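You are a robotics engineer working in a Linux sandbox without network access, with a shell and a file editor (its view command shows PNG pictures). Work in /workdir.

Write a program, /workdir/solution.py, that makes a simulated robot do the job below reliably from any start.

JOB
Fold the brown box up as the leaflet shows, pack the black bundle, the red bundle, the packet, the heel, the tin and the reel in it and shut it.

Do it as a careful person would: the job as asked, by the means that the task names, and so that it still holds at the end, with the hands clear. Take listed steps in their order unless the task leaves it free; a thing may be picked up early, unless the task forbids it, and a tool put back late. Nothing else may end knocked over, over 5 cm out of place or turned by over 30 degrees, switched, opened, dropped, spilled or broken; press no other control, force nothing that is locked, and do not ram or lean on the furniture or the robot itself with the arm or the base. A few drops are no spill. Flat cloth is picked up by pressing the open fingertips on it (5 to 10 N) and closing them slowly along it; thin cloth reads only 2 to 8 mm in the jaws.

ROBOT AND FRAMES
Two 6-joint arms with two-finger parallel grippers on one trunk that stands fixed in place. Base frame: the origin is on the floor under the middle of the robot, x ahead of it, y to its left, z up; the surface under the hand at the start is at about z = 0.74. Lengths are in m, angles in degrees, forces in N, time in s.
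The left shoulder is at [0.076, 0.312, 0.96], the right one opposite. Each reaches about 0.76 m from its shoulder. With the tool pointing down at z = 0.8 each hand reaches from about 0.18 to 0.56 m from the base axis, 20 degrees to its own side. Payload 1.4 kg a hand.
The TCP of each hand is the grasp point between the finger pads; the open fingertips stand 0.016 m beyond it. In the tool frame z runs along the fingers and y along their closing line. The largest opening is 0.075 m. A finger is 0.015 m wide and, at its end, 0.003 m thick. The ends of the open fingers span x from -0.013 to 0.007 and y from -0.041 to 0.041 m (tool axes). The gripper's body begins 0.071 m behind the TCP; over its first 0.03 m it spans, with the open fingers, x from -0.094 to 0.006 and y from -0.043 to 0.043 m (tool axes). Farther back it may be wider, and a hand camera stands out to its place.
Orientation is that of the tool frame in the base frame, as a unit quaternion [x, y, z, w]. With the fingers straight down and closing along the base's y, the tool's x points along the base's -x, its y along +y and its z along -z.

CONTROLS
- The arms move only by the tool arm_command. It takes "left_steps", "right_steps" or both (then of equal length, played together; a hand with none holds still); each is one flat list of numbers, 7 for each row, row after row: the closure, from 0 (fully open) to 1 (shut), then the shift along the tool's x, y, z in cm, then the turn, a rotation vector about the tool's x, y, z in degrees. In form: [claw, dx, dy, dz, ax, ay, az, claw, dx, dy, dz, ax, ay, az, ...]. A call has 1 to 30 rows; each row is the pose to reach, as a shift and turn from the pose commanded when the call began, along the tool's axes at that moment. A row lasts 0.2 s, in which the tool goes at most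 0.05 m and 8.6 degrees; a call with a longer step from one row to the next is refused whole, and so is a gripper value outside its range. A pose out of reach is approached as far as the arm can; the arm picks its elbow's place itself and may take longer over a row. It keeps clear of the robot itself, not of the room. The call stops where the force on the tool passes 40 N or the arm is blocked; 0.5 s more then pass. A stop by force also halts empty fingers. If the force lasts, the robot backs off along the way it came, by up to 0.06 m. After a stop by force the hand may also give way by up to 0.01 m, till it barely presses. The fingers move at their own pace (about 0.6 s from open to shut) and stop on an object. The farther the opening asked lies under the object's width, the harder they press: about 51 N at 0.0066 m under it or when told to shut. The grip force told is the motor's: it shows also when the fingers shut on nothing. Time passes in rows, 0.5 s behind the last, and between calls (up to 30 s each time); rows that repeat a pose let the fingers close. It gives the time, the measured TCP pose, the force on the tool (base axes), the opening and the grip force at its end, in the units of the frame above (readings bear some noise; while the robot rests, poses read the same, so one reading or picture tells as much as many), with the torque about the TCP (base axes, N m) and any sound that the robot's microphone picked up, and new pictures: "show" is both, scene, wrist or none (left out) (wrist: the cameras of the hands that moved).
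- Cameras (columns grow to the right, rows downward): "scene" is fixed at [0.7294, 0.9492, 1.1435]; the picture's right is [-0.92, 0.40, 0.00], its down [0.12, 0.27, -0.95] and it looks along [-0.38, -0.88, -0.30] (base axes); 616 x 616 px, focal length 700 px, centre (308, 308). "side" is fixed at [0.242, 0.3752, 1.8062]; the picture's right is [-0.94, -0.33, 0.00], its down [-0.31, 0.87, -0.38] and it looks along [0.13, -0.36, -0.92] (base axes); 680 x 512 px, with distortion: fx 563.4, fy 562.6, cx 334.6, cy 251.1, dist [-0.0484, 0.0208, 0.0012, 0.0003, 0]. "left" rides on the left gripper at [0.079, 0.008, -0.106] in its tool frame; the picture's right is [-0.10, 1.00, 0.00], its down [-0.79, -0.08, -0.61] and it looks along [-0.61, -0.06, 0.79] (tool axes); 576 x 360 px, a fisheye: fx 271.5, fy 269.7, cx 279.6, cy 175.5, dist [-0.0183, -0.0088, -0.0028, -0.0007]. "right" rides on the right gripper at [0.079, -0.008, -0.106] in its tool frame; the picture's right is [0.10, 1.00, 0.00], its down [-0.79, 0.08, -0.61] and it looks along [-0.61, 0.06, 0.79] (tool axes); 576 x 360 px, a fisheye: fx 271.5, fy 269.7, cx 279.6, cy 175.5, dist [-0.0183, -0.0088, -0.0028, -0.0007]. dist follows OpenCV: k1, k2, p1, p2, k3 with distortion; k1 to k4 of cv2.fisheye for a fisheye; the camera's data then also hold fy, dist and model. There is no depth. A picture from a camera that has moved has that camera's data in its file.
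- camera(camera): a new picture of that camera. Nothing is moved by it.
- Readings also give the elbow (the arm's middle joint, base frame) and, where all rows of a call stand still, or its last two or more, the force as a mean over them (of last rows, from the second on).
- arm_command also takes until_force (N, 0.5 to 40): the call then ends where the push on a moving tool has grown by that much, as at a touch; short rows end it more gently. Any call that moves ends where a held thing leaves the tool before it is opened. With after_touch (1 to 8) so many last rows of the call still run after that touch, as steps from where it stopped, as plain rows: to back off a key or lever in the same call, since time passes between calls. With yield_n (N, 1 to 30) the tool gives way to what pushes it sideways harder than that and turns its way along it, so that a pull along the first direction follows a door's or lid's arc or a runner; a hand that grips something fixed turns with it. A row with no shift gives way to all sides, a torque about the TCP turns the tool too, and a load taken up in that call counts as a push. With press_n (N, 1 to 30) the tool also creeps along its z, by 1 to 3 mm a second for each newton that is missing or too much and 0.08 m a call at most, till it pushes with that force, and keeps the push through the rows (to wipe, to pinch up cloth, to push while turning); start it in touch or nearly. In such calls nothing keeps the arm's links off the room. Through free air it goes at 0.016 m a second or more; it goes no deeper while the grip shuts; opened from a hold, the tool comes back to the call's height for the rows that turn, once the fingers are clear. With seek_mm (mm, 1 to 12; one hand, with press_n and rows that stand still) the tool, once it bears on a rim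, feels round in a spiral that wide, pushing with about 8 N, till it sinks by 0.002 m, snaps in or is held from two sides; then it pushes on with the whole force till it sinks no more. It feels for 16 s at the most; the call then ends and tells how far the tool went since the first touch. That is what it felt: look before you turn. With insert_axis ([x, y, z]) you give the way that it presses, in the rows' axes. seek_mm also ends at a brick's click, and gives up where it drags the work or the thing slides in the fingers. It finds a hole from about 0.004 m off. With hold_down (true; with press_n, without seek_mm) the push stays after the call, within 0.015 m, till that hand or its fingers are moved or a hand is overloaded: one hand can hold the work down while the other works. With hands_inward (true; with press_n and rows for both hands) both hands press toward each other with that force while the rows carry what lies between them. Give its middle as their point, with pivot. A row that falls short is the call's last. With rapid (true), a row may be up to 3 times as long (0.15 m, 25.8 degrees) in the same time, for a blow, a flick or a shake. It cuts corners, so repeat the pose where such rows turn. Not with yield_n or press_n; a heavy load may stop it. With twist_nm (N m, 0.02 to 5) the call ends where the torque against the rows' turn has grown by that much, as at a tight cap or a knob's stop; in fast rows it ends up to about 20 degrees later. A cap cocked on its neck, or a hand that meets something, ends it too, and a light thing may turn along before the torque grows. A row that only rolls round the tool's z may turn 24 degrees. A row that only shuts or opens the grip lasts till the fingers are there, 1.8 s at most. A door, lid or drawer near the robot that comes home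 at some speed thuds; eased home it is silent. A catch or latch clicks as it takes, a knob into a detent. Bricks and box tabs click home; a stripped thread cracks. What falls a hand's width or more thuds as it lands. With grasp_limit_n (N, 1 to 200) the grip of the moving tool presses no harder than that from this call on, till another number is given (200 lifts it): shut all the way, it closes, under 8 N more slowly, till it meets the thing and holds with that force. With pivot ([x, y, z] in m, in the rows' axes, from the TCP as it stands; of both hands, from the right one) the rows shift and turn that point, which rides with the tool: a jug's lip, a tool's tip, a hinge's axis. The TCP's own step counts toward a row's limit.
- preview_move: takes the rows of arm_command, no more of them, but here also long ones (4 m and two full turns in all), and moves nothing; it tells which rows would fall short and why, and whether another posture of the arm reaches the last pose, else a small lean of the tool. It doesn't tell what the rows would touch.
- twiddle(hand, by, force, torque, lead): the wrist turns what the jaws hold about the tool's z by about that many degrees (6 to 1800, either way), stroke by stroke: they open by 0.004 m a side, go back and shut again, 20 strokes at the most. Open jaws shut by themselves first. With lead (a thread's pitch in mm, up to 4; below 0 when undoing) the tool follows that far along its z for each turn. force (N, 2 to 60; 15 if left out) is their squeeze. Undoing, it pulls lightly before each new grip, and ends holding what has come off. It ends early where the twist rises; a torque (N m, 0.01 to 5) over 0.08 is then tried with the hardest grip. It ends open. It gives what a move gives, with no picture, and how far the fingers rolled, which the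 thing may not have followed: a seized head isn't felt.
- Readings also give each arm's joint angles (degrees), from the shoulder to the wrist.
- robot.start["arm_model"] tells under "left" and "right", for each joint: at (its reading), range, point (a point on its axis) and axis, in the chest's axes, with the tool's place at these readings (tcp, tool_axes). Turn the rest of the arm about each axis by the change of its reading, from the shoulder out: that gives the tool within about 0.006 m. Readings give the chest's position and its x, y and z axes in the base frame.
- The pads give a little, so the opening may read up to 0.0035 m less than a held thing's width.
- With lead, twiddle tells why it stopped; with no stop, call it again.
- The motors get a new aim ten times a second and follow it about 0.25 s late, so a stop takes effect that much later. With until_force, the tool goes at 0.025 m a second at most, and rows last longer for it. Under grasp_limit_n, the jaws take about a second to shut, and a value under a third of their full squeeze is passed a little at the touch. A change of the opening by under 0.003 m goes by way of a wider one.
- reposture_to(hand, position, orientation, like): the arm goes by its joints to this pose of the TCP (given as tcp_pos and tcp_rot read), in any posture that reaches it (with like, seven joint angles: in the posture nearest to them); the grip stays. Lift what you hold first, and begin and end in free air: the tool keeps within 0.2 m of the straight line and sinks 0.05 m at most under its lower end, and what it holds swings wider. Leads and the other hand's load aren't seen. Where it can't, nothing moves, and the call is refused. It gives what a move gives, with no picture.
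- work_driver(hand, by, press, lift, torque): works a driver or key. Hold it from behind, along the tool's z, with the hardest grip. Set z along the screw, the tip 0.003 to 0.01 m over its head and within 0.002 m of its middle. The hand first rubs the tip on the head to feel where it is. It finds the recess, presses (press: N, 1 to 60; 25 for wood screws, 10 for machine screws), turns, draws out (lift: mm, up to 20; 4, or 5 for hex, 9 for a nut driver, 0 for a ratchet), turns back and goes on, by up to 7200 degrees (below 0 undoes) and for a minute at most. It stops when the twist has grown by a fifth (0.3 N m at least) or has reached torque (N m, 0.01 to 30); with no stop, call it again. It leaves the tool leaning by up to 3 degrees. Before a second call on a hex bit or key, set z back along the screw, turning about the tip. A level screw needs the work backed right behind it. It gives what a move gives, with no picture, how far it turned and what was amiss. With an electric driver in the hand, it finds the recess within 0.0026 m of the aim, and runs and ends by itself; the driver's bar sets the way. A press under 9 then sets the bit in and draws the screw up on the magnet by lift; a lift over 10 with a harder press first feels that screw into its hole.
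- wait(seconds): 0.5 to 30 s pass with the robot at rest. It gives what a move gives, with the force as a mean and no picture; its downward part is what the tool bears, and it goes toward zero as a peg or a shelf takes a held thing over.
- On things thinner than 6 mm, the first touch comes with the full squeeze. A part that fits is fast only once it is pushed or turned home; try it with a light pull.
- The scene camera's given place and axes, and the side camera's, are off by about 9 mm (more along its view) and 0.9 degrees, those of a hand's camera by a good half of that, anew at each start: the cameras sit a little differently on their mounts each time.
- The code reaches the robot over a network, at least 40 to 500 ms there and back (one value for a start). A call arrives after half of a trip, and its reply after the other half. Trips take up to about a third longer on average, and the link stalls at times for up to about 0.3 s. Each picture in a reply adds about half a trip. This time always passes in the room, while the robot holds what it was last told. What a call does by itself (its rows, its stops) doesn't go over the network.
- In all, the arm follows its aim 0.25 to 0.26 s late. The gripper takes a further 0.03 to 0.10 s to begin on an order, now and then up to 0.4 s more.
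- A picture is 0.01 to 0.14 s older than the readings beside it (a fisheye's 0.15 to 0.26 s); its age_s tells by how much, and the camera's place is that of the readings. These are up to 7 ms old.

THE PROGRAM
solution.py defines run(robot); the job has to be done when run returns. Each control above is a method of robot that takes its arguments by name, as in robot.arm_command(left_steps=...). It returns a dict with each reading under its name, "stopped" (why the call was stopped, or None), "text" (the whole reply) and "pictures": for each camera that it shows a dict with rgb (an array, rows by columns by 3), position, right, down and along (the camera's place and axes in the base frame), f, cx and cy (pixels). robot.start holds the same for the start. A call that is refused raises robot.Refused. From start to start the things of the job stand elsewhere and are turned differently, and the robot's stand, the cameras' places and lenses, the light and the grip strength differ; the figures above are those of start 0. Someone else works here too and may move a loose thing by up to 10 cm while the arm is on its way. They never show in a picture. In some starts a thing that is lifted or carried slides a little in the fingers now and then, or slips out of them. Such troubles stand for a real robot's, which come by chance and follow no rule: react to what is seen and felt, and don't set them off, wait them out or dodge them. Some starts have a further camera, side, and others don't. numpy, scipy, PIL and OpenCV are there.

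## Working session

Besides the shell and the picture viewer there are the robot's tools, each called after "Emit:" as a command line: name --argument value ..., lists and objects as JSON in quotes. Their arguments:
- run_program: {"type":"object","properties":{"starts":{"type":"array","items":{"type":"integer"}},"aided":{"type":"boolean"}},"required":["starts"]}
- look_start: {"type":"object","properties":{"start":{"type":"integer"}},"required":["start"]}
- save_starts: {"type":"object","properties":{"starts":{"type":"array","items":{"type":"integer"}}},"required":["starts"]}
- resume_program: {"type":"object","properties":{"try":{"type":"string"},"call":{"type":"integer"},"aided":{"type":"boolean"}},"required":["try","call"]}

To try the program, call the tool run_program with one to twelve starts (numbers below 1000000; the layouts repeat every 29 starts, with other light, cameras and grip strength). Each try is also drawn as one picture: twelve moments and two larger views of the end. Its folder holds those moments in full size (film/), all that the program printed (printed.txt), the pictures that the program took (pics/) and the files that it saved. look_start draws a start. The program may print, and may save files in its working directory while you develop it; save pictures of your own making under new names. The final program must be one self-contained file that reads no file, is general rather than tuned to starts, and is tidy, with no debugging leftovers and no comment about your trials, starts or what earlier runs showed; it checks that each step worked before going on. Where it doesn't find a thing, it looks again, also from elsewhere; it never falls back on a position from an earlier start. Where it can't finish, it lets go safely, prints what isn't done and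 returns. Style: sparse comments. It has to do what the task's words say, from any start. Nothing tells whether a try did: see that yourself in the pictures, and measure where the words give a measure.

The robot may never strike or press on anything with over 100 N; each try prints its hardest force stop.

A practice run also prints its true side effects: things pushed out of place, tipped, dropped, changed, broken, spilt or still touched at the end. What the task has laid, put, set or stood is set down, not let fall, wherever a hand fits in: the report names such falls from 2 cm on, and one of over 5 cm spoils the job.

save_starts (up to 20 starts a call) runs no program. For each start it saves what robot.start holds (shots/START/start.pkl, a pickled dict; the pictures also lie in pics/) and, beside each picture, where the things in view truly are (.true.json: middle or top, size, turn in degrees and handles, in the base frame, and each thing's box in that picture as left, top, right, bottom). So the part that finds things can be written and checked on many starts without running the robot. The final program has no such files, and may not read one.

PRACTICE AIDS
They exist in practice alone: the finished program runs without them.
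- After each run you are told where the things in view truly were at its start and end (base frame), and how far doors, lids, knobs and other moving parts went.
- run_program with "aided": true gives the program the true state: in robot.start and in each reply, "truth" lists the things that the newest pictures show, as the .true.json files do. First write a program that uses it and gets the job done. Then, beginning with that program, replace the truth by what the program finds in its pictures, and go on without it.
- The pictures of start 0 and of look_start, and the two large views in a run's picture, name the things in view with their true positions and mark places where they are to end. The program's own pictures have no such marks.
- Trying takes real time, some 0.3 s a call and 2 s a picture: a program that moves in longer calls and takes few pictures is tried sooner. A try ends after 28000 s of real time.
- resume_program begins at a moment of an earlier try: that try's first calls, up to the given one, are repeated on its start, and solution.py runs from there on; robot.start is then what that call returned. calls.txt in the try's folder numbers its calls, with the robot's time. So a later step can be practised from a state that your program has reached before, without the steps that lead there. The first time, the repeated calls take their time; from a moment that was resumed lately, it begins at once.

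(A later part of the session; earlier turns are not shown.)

```bash
cd /workdir && wc -l src/*.py && cat src/i_pack.py
```

```text
   127 src/a_geometry.py
   119 src/b_camera.py
   288 src/c_arms.py
    58 src/d_box.py
   226 src/e_track.py
   141 src/f_things.py
   208 src/g_moves.py
   352 src/h_fold.py
   388 src/i_pack.py
   240 src/j_job.py
  2147 total


# ---- moving the things and the blank

GRASP = np.array([-1.0, 0.0, 14.5])
SLOTS = {"packet": (-22, 70, 180), "black bundle": (5, 17, 180), "reel": (36, 72, 90),
         "red bundle": (5, -36, 180), "tin": (30, -71, -90), "heel": (-29, -67, -90)}
SNUG = 23                                               # the red bundle is slid this far left, to make room for the rest
# Rectangles of the box frame that the blank and the low grippers need: x from and to, half width.
BLANK = [(-183, 300, 102), (280, 320, 92), (-136, 134, 157), (100, 262, 145)]
FOLDED = [(-96, 250, 124)]
INSIDE = [(-62, 70, 95)]
NEEDED = [(-140, 150, 160), (-140, -100, 180), (-15, 55, 242), (70, 150, 180)]
NEEDED_BY_TALL = [(-165, -105, 318), (-165, -25, 250), (-15, 105, 275)]


def beyond(rectangles, P):
    """How far points lie outside all of these rectangles; below zero inside."""
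    x0, x1, half = np.array(rectangles, float).T
    d = np.stack([np.maximum(x0 - P[..., :1], P[..., :1] - x1), np.abs(P[..., 1:2]) - half])
    return (np.linalg.norm(np.maximum(d, 0), axis=0) + np.minimum(d.max(0), 0)).min(-1)


class Packer(Folder):
    def __init__(self, robot):
        super().__init__(robot)
        self.places, self.loose = {}, list(SLOTS)
        self.middle = self.edge = None

    def on_the_table(self, p):
        return self.edge - 60 < p[0] < self.edge + 620 and abs(p[1] - self.middle) < TABLE_HALF + 110

    def locate(self, names, pictures, least=0.5):
        for name in names:
            self.places[name] = find_thing(THINGS[name], pictures, self.on_the_table, least)

    def find(self, names, pictures=()):
        """Finds things, looking from more and more places, at last down into the box."""
        self.locate(names, pictures)
        for poses in (SURVEY[1:], SEARCH + SURVEY):
            lost = [name for name in names if self.places[name] is None]
            if lost:
                self.park()
                self.locate(lost, self.survey(poses))
        for hand in HANDS:
            lost = [name for name in names if self.places[name] is None]
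            if lost and self.walled():
                over = pose(self.box[:3, 3] - on_table(0, 0)[:3, 3]) @ self.over_table(hand, 30, 25, 150, 12, 0, 165)
                self.travel(hand, self.eased(hand, over), 75, height=170)
                self.locate(lost, [self.picture(hand)], 0.35)
                self.park(hand)

    def glance(self, hand, name):
        """Looks for a thing near its last place, if need be also from the side, and for its neighbours."""
        last = self.places[name][:3, 3]

        def near(p):
            return np.linalg.norm(p - last) < 130

        for aside in (False, True):
            if aside:
                self.go(hand, Step(self.eased(hand, pose([10, 45 * SIDE[hand], 15]) @ self.hands[hand].goal), pace=20))
            picture = self.picture(hand)
            self.places[name] = find_thing(THINGS[name], [picture], near, 0.35)
            for other in self.loose:
                if other != name and self.hand_for(other) == hand:
                    T = find_thing(THINGS[other], [picture], near, 0.6)
                    self.places[other] = self.places[other] if T is None else T
            if self.places[name] is not None:
                return True
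        return False

    def walled(self):
        return self.angles["front"] > 70

    def in_box(self, name):
        T = self.places[name]
        return T is not None and self.walled() and (np.abs(apply(inv(self.box), T[:3, 3])[:2]) < [76, 103]).all()

    def hand_for(self, name):
        y = 0 if self.places[name] is None else self.places[name][1, 3] - self.box[1, 3]
        return "left" if (y if abs(y) > 110 else SLOTS[name][1]) > 0 else "right"

    def radius(self, hand, P):
        return np.linalg.norm((P - self.hands[hand].arm.points[0])[..., :2], axis=-1)

    def room(self, name, P):
        """How far points keep from the other things and from the box. The flat blank may be overlapped a little."""
        others = [-depth_in(THINGS[n].outline, apply(inv(T), P)) for n, T in self.places.items() if n != name and T is not None]
        P = apply(inv(self.box), P)
        box = -beyond(INSIDE, P) if self.in_box(name) else beyond(FOLDED if self.walled() else BLANK, P) + 16
        return np.min(others + [box], 0)

    def grasp(self, hand, name, T):
        """For a thing at T: the room that the jaws have, below zero if it can't be gripped, and the tool's heading."""
        thing, p = THINGS[name], T[:3, 3]
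        toward = heading(self.hands[hand].arm.points[0] - p)
        headings = [toward + wrap(heading(T[:3, 0]) - toward, 180)] if thing.period else \
            180 - SIDE[hand] * np.array([20, 45, 70, 0, 90, -25])
        options = [(min(10, self.room(name, apply(pose(p, rot(Z, a)), thing.jaws)).min()), a) for a in headings
                   if p[0] > np.interp(abs(wrap(a - 180)), [0, 30, 60, 90, 105], [292, 286, 254, 246, 266])
                   and 190 < self.radius(hand, p) < 478]
        return max(options, key=lambda option: option[0], default=(-20, None))

    def in_reach(self, hand, name):
        return self.places[name] is not None and self.grasp(hand, name, self.places[name])[0] > 0

    def remoteness(self, name):
        hand, T = self.hand_for(name), self.places[name]
        return np.inf if T is None else self.radius(hand, T[:3, 3]) + 1000 * (not self.in_reach(hand, name))

    def drag_goal(self, hand, name):
        """The shift that brings a thing past its neighbours to where it can be gripped."""
        T = self.places[name]
        goals = np.array([(x, self.middle + y, TABLE) for x in range(270, 540, 12) for y in range(-294, 295, 12)])
        goals = goals[(self.radius(hand, goals) < 456) & (self.room(name, goals) > 20) & (goals[:, 0] > self.edge + 40)]

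        def merit(goal):
            shift = goal - T[:3, 3]
            room = self.room(name, apply(T, THINGS[name].body) + np.linspace(0.2, 1, 17)[:, None, None] * shift)
            grip = min(self.grasp(hand, name, pose(shift + x * X) @ T)[0] for x in (-15, 0))
            return (min(room.min(), 20) + 0.3 * min(room[-1].min(), 35) + 2 * grip - 0.06 * np.linalg.norm(shift)
                    + min(TABLE_HALF - 45 - abs(goal[1] - self.middle), 0))

        return max(goals[np.argsort(np.linalg.norm(goals - T[:3, 3], axis=1))[:250]], key=merit) - T[:3, 3]

    def fingertip(self, hand, tip):
        """The pose for pressing on a point. It leans only about the closing line, which keeps the pads lowest."""
        out, far = unit((tip - self.hands[hand].arm.points[0]) * [1, 1, 0]), self.radius(hand, tip)
        tilt = np.interp(far, [460, 555, 600, 640, 690], [0, 20, 30, 40, 50]) - 15 * ramp(tip[0], 330, 270)
        beyond_middle = min(7 * ramp(far, 560, 660), 699 - far - (tip[2] - TABLE - 20) / 3)
        return tool(tip + out * beyond_middle, rot(np.cross(out, Z), tilt) @ -Z, -out)

    def drag(self, hand, name):
        """Draws a thing into reach: between the jaws if it fits them as it lies, else under the shut fingers."""
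        H, thing = self.hands[hand], THINGS[name]

        def across():
            T = self.places[name]
            side = self.fingertip(hand, T[:3, 3])[:3, 1]
            extent = (apply(T, thing.body) - T[:3, 3]) @ side
            return np.ptp(extent), side * (extent.min() + extent.max()) / 2

        def at(lift, shift=0.0):
            return self.fingertip(hand, self.places[name][:3, 3] + across()[1] + Z * (thing.height + lift) + shift)

        self.travel(hand, at(35), 75, height=130)
        for _ in range(2):
            before = self.places[name]
            if not self.glance(hand, name):
                return
            moved = apart(before, self.places[name])[0] > 15
            if moved and self.in_reach(hand, name):
                return
            self.go(hand, Step(at(20), pace=12))
            if not moved:
                break
        shift, width, done = self.drag_goal(hand, name), across()[0], 1
        if width < 63:
            T = at(2 - thing.height)
            shift *= min(1, 90 / np.linalg.norm(shift)) if T[2, 2] > -0.77 else 1     # the camera is low when leaning far
            self.go(hand, Step(None, min(75, width + 24), rows=2), Step(T, pace=6), Step(T, push=-2 * Z, rows=2))
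            T = pose(Z * (H.T[2, 3] - T[2, 3] + 5)) @ T
            self.go(hand, Step(T, rows=2), Step(None, 0, rows=6), squeeze=25)
            self.check_grip(hand, 15, 70)
            self.go(hand, Step(pose(7 * Z) @ T, pace=4), Step(pose(shift + 7 * Z) @ T, pace=10), Step(pose(shift) @ T, pace=4))
            self.attempt(hand, Step(H.T, rows=2), Step(None, min(75, H.gap + 20), rows=4), squeeze=200)
        else:
            self.go(hand, Step(None, 0, rows=4), Step(at(0), pace=5), Step(at(-1), push=-5 * Z, rows=2))
            for done in np.linspace(0, 1, int(np.linalg.norm(shift) / 45) + 2):
                self.go(hand, Step(at(-1, done * shift), push=1.5 * min(1, 9 * done) * unit(shift) - 5 * Z, pace=10))
                if H.tip[2] < TABLE + thing.height - 10:
                    break
        self.places[name] = pose(shift) @ self.places[name] if done == 1 else None
        self.let_up(hand, 55)

    def topple(self, hand, name):
        """Lays a thing flat that stands on its edge between the jaws, by a push high up toward the free side."""
        H, foot = self.hands[hand], self.places[name][:3, 3]
        way = max((s * H.goal[:3, 1] for s in (1, -1)), key=lambda v: min(
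            self.room(name, foot + 45 * v), TABLE_HALF - abs((foot + 45 * v)[1] - self.middle), (foot + 45 * v)[0] - self.edge))
        T = pose(Z * (TABLE + 34 - H.tip[2])) @ H.goal
        self.go(hand, Step(None, 75, rows=5), Step(T, pace=8), Step(pose(56 * way) @ T, pace=5), squeeze=200)
        self.places[name] = pose(35 * way) @ self.places[name]

    def holds(self, hand):
        return self.hands[hand].gap > 18 and self.hands[hand].squeeze > 10

    def pick(self, hand, name, over):
        """Grips a thing and lifts it by `over`; gives how high the fingertips are when it stands. If the grip fails or
        turns slack, the thing is put back and the answer is None."""
        H, thing, boxed = self.hands[hand], THINGS[name], self.in_box(name)
        toward, hover = self.grasp(hand, name, self.places[name])[1], 55 + 35 * boxed

        def at(z):
            return tool(self.places[name][:3, 3] + z * Z, -Z, rot(Z, toward) @ X, GRASP)

        self.travel(hand, at(hover), min(75, thing.width + 28), height=130)
        for _ in range(4):
            before = at(hover)
            if not self.glance(hand, name) or not self.in_reach(hand, name):
                return None
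            room, toward = self.grasp(hand, name, self.places[name])
            opening = min(75, thing.width + 12 + 1.6 * room)
            self.go(hand, Step(at(hover), opening, pace=20))
            shift, turn = apart(before, at(hover))
            if shift < 8 and turn < 12:
                break
        self.go(hand, Step(at(2), pace=10), Step(at(0), push=-2 * Z, rows=2))
        felt = H.tip[2] - TABLE
        if felt < 12 + 18 * boxed:
            self.go(hand, Step(at(felt + 4), rows=2), Step(None, 0, rows=6), squeeze=35)
            height = H.tip[2] - TABLE - felt
            if 15 < H.gap < thing.width - 15:
                self.topple(hand, name)
                return self.let_up(hand, 50)
            lifted = all(self.holds(hand) and self.attempt(hand, Step(at(felt + 4 + z), pace=9)) for z in (18, 40, over))
            if lifted and self.holds(hand):
                return height
            if H.gap > 18:
                self.attempt(hand, Step(at(felt + 4), pace=12))
            self.attempt(hand, Step(None, opening, rows=3), squeeze=200)
        self.let_up(hand, 50)
        return None

    def set_down(self, hand, name, target, height, over, slide):
        """Carries the held thing `over` mm above the table to target(hand), feels for a place where it stands, and
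        slides it `slide` mm to the box's left."""
        H, goal, last = self.hands[hand], target(hand), (0, 0)

        def at(z, x=0, y=0):
            return tool(goal[:3, 3] + self.box[:3, :3] @ [x, y, height + z], -Z, goal[:3, 0], GRASP)

        self.travel(hand, at(over - 15), height=over + height + GRASP[2], pace=10)
        if self.walled() and self.holds(hand):
            self.look(near=True)
            goal = target(hand)
        outward = 8 * np.sign(apply(inv(self.box), goal[:3, 3])[1])
        for x, y in ((0, 0), (0, outward), (0, -outward), (8, 0), (-8, 0), (0, 0)):
            self.check_grip(hand, 18, 65)
            clear = max(34, H.tip[2] - goal[2, 3] - height + 8)
            self.go(hand, Step(at(clear, *last), pace=8), Step(at(clear, x, y), pace=8), Step(at(28, x, y), pace=8),
                    Step(at(1, x, y), pace=5), Step(at(0, x, y), push=-1.5 * Z, rows=2))
            last = x, y
            if H.tip[2] < goal[2, 3] + height + 9 or not self.holds(hand):
                break
        if slide and self.holds(hand):
            self.go(hand, Step(at(4, x, y), rows=2), Step(at(4, x, slide), pace=4), Step(at(0, x, slide), push=-1.5 * Z, rows=2))
        self.check_grip(hand, 18, 65)
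        top = H.tip[2] - TABLE - height + THINGS[name].height
        self.attempt(hand, Step(H.T), Step(None, H.gap + 9, rows=3), squeeze=200)
        self.let_up(hand, over - 10)
        if top > 54:
            raise Failed(f"the {name} stands on something")
        return goal

    def bring(self, name, target, over=48, slide=0):
        """Sets a thing down at target(hand), its foot there and the tool's x along that x; gives the hand or None."""
        for _ in range(8):
            try:
                if self.places[name] is None:
                    self.find([name])
                hand = self.hand_for(name)
                if self.places[name] is None or self.in_box(name) and not self.in_reach(hand, name):
                    break
                self.park(OTHER[hand])
                if not self.in_reach(hand, name):
                    self.drag(hand, name)
                elif (height := self.pick(hand, name, over)) is not None:
                    self.places[name] = self.set_down(hand, name, target, height, over, slide)
                    return hand
            except Failed:
                self.recover()
                self.look()
                self.places[name] = None
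        return None

    def recover(self):
        """Takes the load off both hands, sets down what they carry, opens them and draws them back."""
        for hand, H in self.hands.items():
            self.attempt(hand, Step(H.T, rows=2))
        for hand, H in self.hands.items():
            for _ in range(30 * (H.claw > 0.9 and H.gap > 15)):
                if not self.attempt(hand, Step(pose(-6 * Z) @ H.goal, pace=3)) or H.T[2, 3] > H.goal[2, 3] + 6:
                    break
            if H.tip[2] < TABLE + 200 or H.claw > 0.9 and H.gap > 1:
                self.attempt(hand, Step(None, min(75, H.gap + 16) * (H.gap > 1), rows=3), squeeze=200)
                self.attempt(hand, Step(self.eased(hand, H.goal @ pose(-50 * Z)), pace=12))
        self.park()

    def at_home(self, within=(15, 5)):
        return np.less(apart(self.box, self.home), within).all()

    def spot_for(self, hand, name):
        """A place for a thing that is in the way, or None if none is better than its own."""
        thing = THINGS[name]
        rim = thing.body * [1, 1, 0]

        def cost(P, margin):
            needed = beyond(NEEDED + NEEDED_BY_TALL * (thing.height > 25), apply(inv(self.home), P)).min(-1)
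            swept = np.min([beyond(BLANK, apply(inv(blend(self.box, self.home, t)), P)).min(-1)
                            for t in np.linspace(0, 1, 6)], 0)
            near_edge = np.interp(P[..., 0].mean(-1) - self.edge, [100, 200], [1, 1 if self.at_home() else 0.08])
            return np.maximum(margin - needed, 0) + near_edge * np.maximum(margin - swept, 0)

        now = cost(apply(self.places[name], rim), 0)
        if now < 5:
            return None
        spots = np.array([on_table(x, y, yaw) for x in np.arange(max(self.edge + 25, 260), 560, 10)
                          for y in self.middle + SIDE[hand] * np.arange(90, TABLE_HALF - 17, 7)
                          for yaw in (180 - 70 * SIDE[hand], 180)[:1 + (x > 298)]])
        P = np.array([apply(T, rim) for T in spots])
        jaws = np.array([apply(T, thing.jaws) for T in spots])
        room = np.minimum(self.room(name, P).min(1), self.room(name, jaws).min(1) + 5)
        reach = self.radius(hand, spots[:, :3, 3])
        free = (room > 22) & (reach > 205) & (reach < 465)
        total = cost(P, 5) + 0.1 * np.maximum(45 - room, 0) + 0.005 * np.abs(spots[:, :2, 3] - self.places[name][:2, 3]).sum(1)
        total += 0.1 * np.maximum(np.abs(spots[:, 1, 3] - self.middle) - TABLE_HALF + 50, 0) + 1e3 * ~free
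        return spots[total.argmin()] if total.min() < now else None

    def slide_blank(self):
        """Slides the flat blank home under the fingertips. The hand with the longer way presses harder."""
        def at(hand, box, z=0):
            return self.fingertip(hand, apply(box, MIRROR[hand] * [104, 131, z]))

        for hand in HANDS:
            self.travel(hand, at(hand, self.box, 40), 0)
        for _ in range(6):
            self.look()
            if self.at_home((7, 2)):
                break
            first = flat(self.box)
            ways = {h: apart(at(h, first), at(h, self.home))[0] for h in HANDS}
            longest = max(ways.values())
            path = [blend(first, self.home, t) for t in np.linspace(0, min(1, 90 / longest), int(min(longest, 90) / 12) + 2)[1:]]
            pushes = {h: -max(3, 11 * ways[h] / longest) * Z for h in HANDS}
            self.rig.move(**{h: [Step(at(h, first, 25), pace=12), Step(at(h, first, 1), pace=6),
                                 Step(at(h, first), push=pushes[h], rows=2)] for h in HANDS})
            for _ in range(4):
                self.rig.move(**{h: [Step(at(h, B), push=pushes[h]) for B in path] for h in HANDS})
                short = {h: (apply(at(h, path[-1]), TIP) - H.tip) * [1, 1, 0] for h, H in self.hands.items()}
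                if max(map(np.linalg.norm, short.values())) < 3:
                    break
                for h, v in short.items():
                    pushes[h][:2] = np.clip(pushes[h] + 0.9 * v / self.hands[h].give(unit(v)), -7, 7)[:2]
                path = path[-1:] * 2
            self.box = path[-1]
            self.rig.move(**{h: [Step(push=-3 * Z, rows=2), Step(at(h, self.box, 40), pace=10)] for h in HANDS})

    def tidy(self, pictures=()):
        """Finds the loose things and sets aside those that are in the way."""
        self.find(self.loose, pictures)
        seen = [name for name in self.loose if self.places[name] is not None and not self.in_box(name)]
        for name in sorted(seen, key=lambda n: self.places[n][0, 3]):
            spot = None if self.places[name] is None else self.spot_for(self.hand_for(name), name)
            if spot is not None:
                self.bring(name, lambda hand: spot)
        self.park()
        self.look()

    def prepare(self):
        """Brings the blank square in front of the robot, and the things out of its way."""
        pictures = self.calibrate()
        self.edge = apply(self.box, [(-181, 100, 0), (-181, -100, 0), (-135, 145, 0), (-135, -145, 0)])[:, 0].min()
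        self.middle = table_middle(pictures, apply(self.box, 70 * X)[1])
        self.home = on_table(np.clip(self.edge + 95, 355, 362), np.clip(self.middle, -30, 30))
        for _ in range(6):
            self.tidy(pictures)
            if self.at_home():
                return
            try:
                self.slide_blank()
            except Failed:
                self.recover()
            pictures = self.survey(SURVEY[1:])
            self.look()
        raise Failed("the blank could not be put in place")

    def pack(self, name):
        """Sets a thing in its place in the box. It counts as packed unless it is then seen somewhere else."""
        x, y, toward = SLOTS[name]
        hand = self.bring(name, lambda hand: self.frame(hand) @ pose([x, y, 3], rot(Z, toward)), 80, SNUG * (name == "red bundle"))
        if hand:
            self.look()
            seen = self.glance(hand, name)
        if hand and not seen or self.in_box(name):
            self.loose.remove(name)
            self.places[name] = None
```

```bash
cd /workdir && cat src/f_things.py src/j_job.py
```

```text
# ---- seeing the things to pack

def oblong(length, width):
    return np.array([(1, 1), (1, -1), (-1, -1), (-1, 1)]) * [length / 2, width / 2]


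def arc(radius, first=0, last=340):
    a = np.radians(np.arange(first, last + 1, 20))
    return radius * np.c_[np.cos(a), -np.sin(a)]


def coloured(picture, hue, spread, least):
    stray = np.abs(wrap(picture.hue - hue))
    return ramp(stray, spread + 3, spread - 3) * ramp(picture.saturation, 0.85 * least, 1.15 * least)


class Thing:
    """A thing's look: hue, its spread and the least saturation; the outline and heights of the coloured part; a white
    patch on top; the turn after which it looks the same. It is gripped across its y, where it is `width` wide."""

    def __init__(self, name, colour, outline, heights, width, period, patch=None):
        self.name, self.colour, self.width, self.period, self.height = name, colour, width, period, heights[-1]
        self.outline, outline = outline, between(np.r_[outline, outline[:1]], max(1, 24 // len(outline)))
        self.body = np.array([(*p, z) for p in outline for z in heights[:2]])
        self.patch = None if patch is None else np.array([(*p, self.height) for p in patch])
        self.radius = np.linalg.norm(outline, axis=1).max()
        self.jaws = np.array([(x, s * (width / 2 + y), 0) for x in (-24, -14, -4, 7) for y in (3, 11) for s in (1, -1)])

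    def mask(self, picture):
        """From 0 to 1, how much each pixel has this thing's colour."""
        if self.colour:
            return coloured(picture, *self.colour)
        around = np.percentile(picture.light[::4, ::4][picture.free[::4, ::4] > 0], 75)
        return ramp(around - picture.light, 0.7, 1.0) * ramp(picture.saturation, 0.3, 0.22)

    def drawn(self, picture, T, corner, size):
        """The pixels of a window that the coloured part covers when the thing stands at T."""
        image = np.zeros((2 * size[1], 2 * size[0]), np.uint8)
        for points, value in ((self.body, 255), (self.patch, 0)):
            if points is not None:
                px = 2 * (picture.project(apply(T, points)) - corner) + 0.5
                cv2.fillConvexPoly(image, cv2.convexHull(np.int32(px * 16)), value, cv2.LINE_8, 4)
        return cv2.resize(image, tuple(size), interpolation=cv2.INTER_AREA) / np.float32(255)

    def fit(self, picture, mask, strips, place, level):
        """Slides and turns the thing over its colour: its pose, how well the two overlap, how many pixels show."""
        reach = picture.project(np.c_[arc(self.radius + 35) + place, np.full(18, level + self.height / 2)])
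        corner = np.maximum(reach.min(0), 0).astype(int)
        size = np.minimum(reach.max(0), mask.shape[::-1]).astype(int) - corner
        if size.min() < 6:
            return None, 0, 0
        window = np.s_[corner[1]:corner[1] + size[1], corner[0]:corner[0] + size[0]]
        free = picture.free[window]
        colour = np.maximum(mask[window], strips[window]) * free
        vote = 2.4 * colour - free

        def standing(v):
            return pose([*v[:2], level], rot(Z, v[2]))

        def score(v):
            return (self.drawn(picture, standing(v), corner, size) * vote).sum()

        best, view = [], unit(place - picture.T[:2, 3])
        for yaw in np.arange(0, max(self.period, 1), 45):
            v = max((np.array([*place + ahead * view, yaw]) for ahead in range(0, 19, 3)), key=score)
            now = score(v)
            for step in (8, 4, 2, 1, 0.5):
                moves = step * np.diag([1, 1, 57 / self.radius])[:3 if self.period else 2]
                for _ in range(6):
                    value, move = max(((score(v + m), m) for m in (*moves, *-moves)), key=lambda pair: pair[0])
                    if value <= now:
                        break
                    now, v = value, v + move
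                if best and step == 4 and now < 0.8 * max(best)[0]:
                    break
            best.append((now, *v))
        T = standing(max(best)[1:])
        drawn = self.drawn(picture, T, corner, size)
        near = cv2.dilate(drawn, np.ones((int(size.min() / 5) | 1,) * 2))
        shown = (drawn * free).sum()
        overlap = (drawn * colour).sum() / (shown + ((near - drawn) * colour).sum() + 1)
        if "bundle" in self.name:
            overlap *= ramp(min((drawn * part[window]).sum() for part in (mask, strips * (1 - mask))) / (shown + 1), 0, 0.06)
        return T, overlap, shown * ramp(shown / (drawn.sum() + 1), 0.3, 1)

    def find(self, picture, allowed, level=TABLE):
        """Where the thing may be in a picture: pose, overlap and pixels for each blob of its colour and size."""
        mask = self.mask(picture)
        strips = coloured(picture, *PINK) * ramp(picture.saturation, 0.45, 0.35) * ("bundle" in self.name)
        blobs = cv2.morphologyEx(np.uint8(np.maximum(mask, strips) * picture.free > 0.5), cv2.MORPH_CLOSE, np.ones((7, 7)))
        count, labels, stats, middles = cv2.connectedComponentsWithStats(blobs)
        own, pink = (np.bincount(labels.ravel(), part.ravel()) / (stats[:, 4] + 1) for part in (mask, strips))
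        likely = (np.arange(count) > 0) & (own > 0.2) & (pink >= 0.03 * ("bundle" in self.name))
        out = []
        for area, middle in zip(stats[likely, 4], middles[likely]):
            p = picture.on_level(middle, level + 0.7 * self.height)
            usual = (self.radius * picture.f[0] / np.linalg.norm(p - picture.T[:3, 3])) ** 2
            if area > 30 and 0.1 < area / usual < 7 and allowed(p):
                out.append(self.fit(picture, mask, strips, p[:2], level))
        return [found for found in out if found[1] > 0.3]


TABLE_HALF = 320
PINK = (-12, 20, 0.12)
BUNDLE = mirrored([(-51, 10), (33, 16.5), (53, 16.5)])
THINGS = {thing.name: thing for thing in (
    Thing("black bundle", None, BUNDLE, (1, 19), 31.5, 360),
    Thing("red bundle", (8, 25, 0.45), BUNDLE, (1, 19), 31.5, 360),
    Thing("packet", (-148, 28, 0.25), oblong(58, 40), (0, 22), 40, 180, oblong(47, 27)),
    Thing("heel", (-50, 14, 0.44), np.r_[arc(25, 90, 270) - [1, 0], [(26, 24), (26, -24)]], (0, 22), 48, 360),
    Thing("tin", (-78, 14, 0.55), arc(24), (12, 20), 46, 0),
    Thing("reel", (137, 28, 0.35), arc(16), (2, 28, 30), 33, 0, arc(17.5)))}


def find_thing(thing, pictures, allowed, least=0.5):
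    """The pose that most of the pictures agree on, or None."""
    found = [f for picture in pictures for f in thing.find(picture, allowed) if f[1] > least and f[2] > 20]
    weights = np.array([overlap ** 4 * np.sqrt(pixels) for _, overlap, pixels in found])
    places = np.array([T[:3, 3] for T, _, _ in found])
    support = [weights[np.linalg.norm(places - p, axis=1) < 25].sum() + w for p, w in zip(places, weights)]
    return found[np.argmax(support)][0] if found else None


def table_middle(pictures, near):
    """The y of the table's middle, from the straight edges at its two sides."""
    ys = np.arange(-160, 161, 2.0) + near
    lines = np.stack(np.meshgrid(np.arange(260, 620, 8), ys, TABLE), -1)[:, :, 0]

    def edge(side):
        hits, seen = 0, 20
        for picture in pictures:
            layers = np.dstack([picture.free, picture.light, picture.saturation])
            inner, outer = (sample(layers, picture.project(lines + side * (TABLE_HALF + y) * Y)) for y in (-7, 7))
            shown, change = inner[..., 0] * outer[..., 0], np.abs(inner - outer) @ [0, 1, 3]
            hits += (shown * ramp(change, 0.08, 0.25) * ramp(inner[..., 2], 0.16, 0.08)).sum(1)
            seen += shown.sum(1)
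        return hits / seen

    return ys[np.argmax(edge(1) + edge(-1))]


# ---- shutting the lid, and the job as a whole

LID_LEANS = leans((48, -8, 52, 180), (90, -10, 45, 180), (115, -6, 44, 170), (150, -8, 32, 110), (180, -5, 25, 100))


class Job(Packer):
    def __init__(self, robot):
        super().__init__(robot)
        self.load = dict.fromkeys(HANDS, 0.0)
        self.left_to_do = ["fold the box", "pack the things", "shut the lid"]

    def follow(self, **legs):
        """One short move of each hand named. A hand that falls short along its way leans harder the next time."""
        for hand, (_, _, bounds, _) in legs.items():
            self.load[hand] = np.clip(self.load[hand], *bounds)
        try:
            self.rig.move(**{h: [Step(T, 0, way * self.load[h] + drag, pace=8, rows=2)]
                             for h, (T, way, _, drag) in legs.items()})
        except Stopped:
            self.load = {h: load / 2 for h, load in self.load.items()}
            return
        for hand, (T, way, bounds, _) in legs.items():
            H = self.hands[hand]
            self.load[hand] = np.clip(self.load[hand] + 0.7 * ((apply(T, TIP) - H.tip) @ way) / H.give(way), *bounds)

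    def on_lid(self, back, lid, bounds=(0, 6), drag=1.0, away=0.0):
        """The left fingers push near the lid's crease, so that the back wall rises before the lid comes down."""
        spot = [np.interp(back + lid, [40, 100, 130], values) for values in ([200, 190, 173], [80, 55, 45])]
        T, normal = self.against("left", "lid", dict(back=back, lid=lid), spot, *LID_LEANS(back + lid), away)
        return T, normal, bounds, np.cross(normal, self.box[:3, 1]) * drag

    def in_front(self, x, z, most=7.0, y=-38, forward=21):
        return self.at("right", [x, y, z], *lean(forward, 15, 90)), self.box[:3, 0], (0, most), 0 * Z

    def on_flap(self, swing, flap, out=32.0, away=0.0):
        """The right fingertips `out` mm from the flap's crease. They push toward the lid's crease, so the lid stays up."""
        back = np.clip(self.angles["back"], 82, 90)
        T = self.against("right", "flap", dict(back=back, lid=swing - back, flap=flap), (277 + out, -38),
                         *lean(29, 15, 90), away)[0]
        return T, unit(apply(self.frame("right"), [80, 38, 55]) - apply(T, TIP)), (0, 0 if away else 7), 0 * Z

    def swing(self):
        """How far the lid has turned from lying open; 180 when it is shut."""
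        return self.angles["back"] + self.angles["lid"]

    def lower_lid(self):
        """Pushes the lid over till the wings are inside, with the right fingers before the box as a stop."""
        back, lid = self.angles["back"], self.angles["lid"]
        self.travel("right", self.in_front(-98, 85)[0], 0)
        self.travel("left", self.on_lid(back, lid, away=12)[0] @ pose(-58 * Z), 0, height=150)
        self.aim()
        self.rig.move(left=[Step(self.on_lid(back, lid, away=12)[0], pace=12)],
                      right=[Step(self.in_front(-92, 35)[0], pace=12)])
        self.load.update(left=0.5, right=0.0)
        keys = [(60, max(lid, 20) + 5, 0), (90, max(lid + 10, 33), 0), (93, 50, 0.5), (94, 57, 1)]
        keys = [(back, lid, 0)] + [key for key in keys[:-1] if key[0] + key[1] > back + lid + 8] + keys[-1:]
        for back, lid, drag in between(keys, 4):
            self.follow(left=self.on_lid(back, lid, drag=drag), right=self.in_front(-84, 35))
        for x, z in ((-104, 45), (-108, 104)):
            self.follow(left=self.on_lid(90, 59), right=self.in_front(x, z, 0))
        self.expect(3, dict(back=88))
        self.expect(8, dict(lid=63))

    def bend_flap(self):
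        """Bends the flap till it will clear the front wall; how far from its crease the fingertips are, or None."""
        self.aim(scan=["flap"])
        for i in range(6):
            swing = self.swing()
            if not 138 < swing < 165:
                raise Failed("the lid is not where the flap can be tucked")
            self.follow(left=self.on_lid(90, 60), right=self.on_flap(swing, self.angles["flap"], away=8))
            self.aim()
            if i and abs(self.swing() - swing) < 2 and swing > 149.5:
                break
        swing, first, load = self.swing(), self.angles["flap"], self.load["left"]
        for t in (0, 0.25, 0.5, 0.75, 1, 1):
            self.follow(left=self.on_lid(90, swing - 90, (load + 1.5 * t, 8)),
                        right=self.on_flap(swing - t, first + (108 - first) * t))
        self.expect(4, dict(back=89, lid=swing - 89))
        self.expect(3, dict(flap=102))
        self.aim()
        along, _, across = apply(inv(frames(self.angles)["lid"]), MIRROR["right"] * self.where("right")) - 277 * X
        if along < 3 and 15 < across < 40 and self.swing() < 162:
            return np.hypot(along, across)
        for x in (-80, -108):
            self.follow(left=self.on_lid(90, 59, (0, load)), right=self.in_front(x, 104, 0))
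        self.expect(15, dict(flap=78))

    def tuck_flap(self):
        """Lowers the lid and goes down with its flap behind the front wall."""
        self.stand(self.loading("right"), (15, 6))
        self.lower_lid()
        out = self.bend_flap() or self.bend_flap() or self.bend_flap()
        if not out:
            raise Failed("the flap could not be bent")
        bounds, last = (self.load["left"], 10), 180 - np.degrees(np.arcsin((out + 1) / 148.7))
        for swing in np.linspace(self.swing(), last, 8)[1:]:
            self.follow(left=self.on_lid(90, swing - 89, bounds), right=self.on_flap(swing, 110, out))
        self.follow(left=self.on_lid(90, last - 87, bounds), right=self.on_flap(last + 1, 110, out))
        for lid, x, z in ((82, -80, 56), (86, -100, 88), (89, -100, 88)):
            self.follow(left=self.on_lid(90, lid, bounds, 1.5), right=self.in_front(x, z, 0))
        self.expect(3, dict(back=89))
        self.expect(8, dict(lid=86))
        self.expect(1, dict(flap=90))
        self.aim()

    def press_lid(self):
        self.travel("right", self.in_front(-56, 88)[0], 0, height=90)
        self.load["right"] = 0
        for z in (68, 55, 48, 44, 44):
            self.follow(right=(self.in_front(-56, z)[0], -Z, (0, 12), 0 * Z))
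        self.park("left")
        self.rig.wait(20)
        self.let_up("right", 60)
        self.rig.wait(20)
        self.expect(5, dict(back=89, lid=91))

    def ensure(self, what, done, act, *hinges):
        """Repeats an action till the pictures show that it has worked."""
        for again in range(4):
            if done():
                return
            try:
                if again and self.loose:
                    self.tidy()
                act()
            except Failed:
                self.recover()
                self.expect(25, {n: self.angles[n] for n in hinges})
            self.park()
            self.look(scan=hinges)
        if not done():
            raise Failed(what)

    def stand(self, target, within=(12, 5)):
        """Slides the box to a place, by the best hold that it offers."""
        def slide():
            raised = [hand for hand in HANDS if self.angles[hand + " side"] > 55]
            if not raised:
                return self.slide_blank()
            hand = max(raised, key=lambda h: min(apply(B, MIRROR[h] * [-76, 200, 0])[0] for B in (self.box, target)))
            self.park(OTHER[hand])
            if self.latched() and apply(self.box, MIRROR[hand] * [-76, 130, 0])[0] > 240:
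                self.take_front(hand, 31)
            else:
                self.take_wall(hand)
            self.shift_box(hand, target)
            self.let_go(hand, 40)

        self.ensure("the box could not be moved", lambda: np.less(apart(self.box, target), within).all(), slide)

    def latched(self):
        return self.rig.clicks >= 2 and self.walled()

    def fold_side(self, hand):
        def act():
            self.stand(self.home, (22, 7))
            self.side_up(hand)

        self.ensure(f"the {hand} side is not up", lambda: self.angles[hand + " side"] > 68, act, hand + " side")

    def fold_ears(self):
        for hand in HANDS[::-1]:
            def act():
                self.stand(self.home, (22, 7))
                self.ears_in(hand)

            self.ensure(f"the {hand} ears are not in", lambda: not self.ears_out(hand), act,
                        *(f"{hand} {which} ear" for which in self.ears_out(hand)))

    def fold_flap(self):
        self.ensure("the flap is not in", lambda: self.angles["flap"] > 55, self.flap_in, "back", "lid", "flap")

    def fold(self):
        def front():
            self.fold_ears()
            self.stand(self.home, (22, 7))
            self.front_up()

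        def wing(hand):
            self.fold_ears()
            self.wing_in(hand)

        for hand in HANDS:
            self.fold_side(hand)
        self.fold_ears()
        self.ensure("the front wall is not locked", self.latched, front, "front")
        self.expect(1, dict(front=90, top=82, inner=98))
        for hand in HANDS[::-1]:
            self.ensure(f"the {hand} wing is not in", lambda: self.angles[hand + " wing"] > 80, lambda: wing(hand),
                        "back", "lid", hand + " wing")
        self.fold_flap()

    def fill(self):
        """Packs from left to right. Of one side's things the near ones go first, as the far ones are drawn past them."""
        for _ in range(3):
            for hand in HANDS:
                own = [name for name in self.loose if SLOTS[name][1] * SIDE[hand] > 0]
                while own:
                    self.stand(self.loading(hand), (25, 10))
                    own.sort(key=lambda name: (name != "red bundle", self.remoteness(name)))
                    self.pack(own.pop(0))
                self.park()
            self.look()
            self.find(self.loose, self.survey(SURVEY[1:]) if self.loose else ())
            self.loose = [name for name in self.loose if not self.in_box(name)]
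            self.places = {n: T if n in self.loose else None for n, T in self.places.items()}
            if not self.loose:
                return
        if any(T is not None for T in self.places.values()):
            raise Failed(f"these are not in the box: {', '.join(self.loose)}")

    def close(self):
        def shut():
            if self.swing() < 168:
                self.expect(15, dict(flap=72))
                self.look(scan=["flap"])
                self.fold_flap()
                self.tuck_flap()
            if self.swing() >= 168:
                self.press_lid()

        self.ensure("the lid does not stay shut", lambda: self.swing() > 177.5 and self.match > 0.8, shut, "back", "lid")


def run(robot):
    job = Job(robot)
    try:
        job.prepare()
        for stage in (job.fold, job.fill, job.close):
            stage()
            job.left_to_do.pop(0)
        print(f"The box is shut, but I lost sight of: {', '.join(job.loose)}." if job.loose else
              "The box is folded, packed and shut.")
    except Failed as problem:
        print(f"Stopped, because {problem}. Not done: {', '.join(job.left_to_do)}.")
        with suppress(Failed):
            job.recover()
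```

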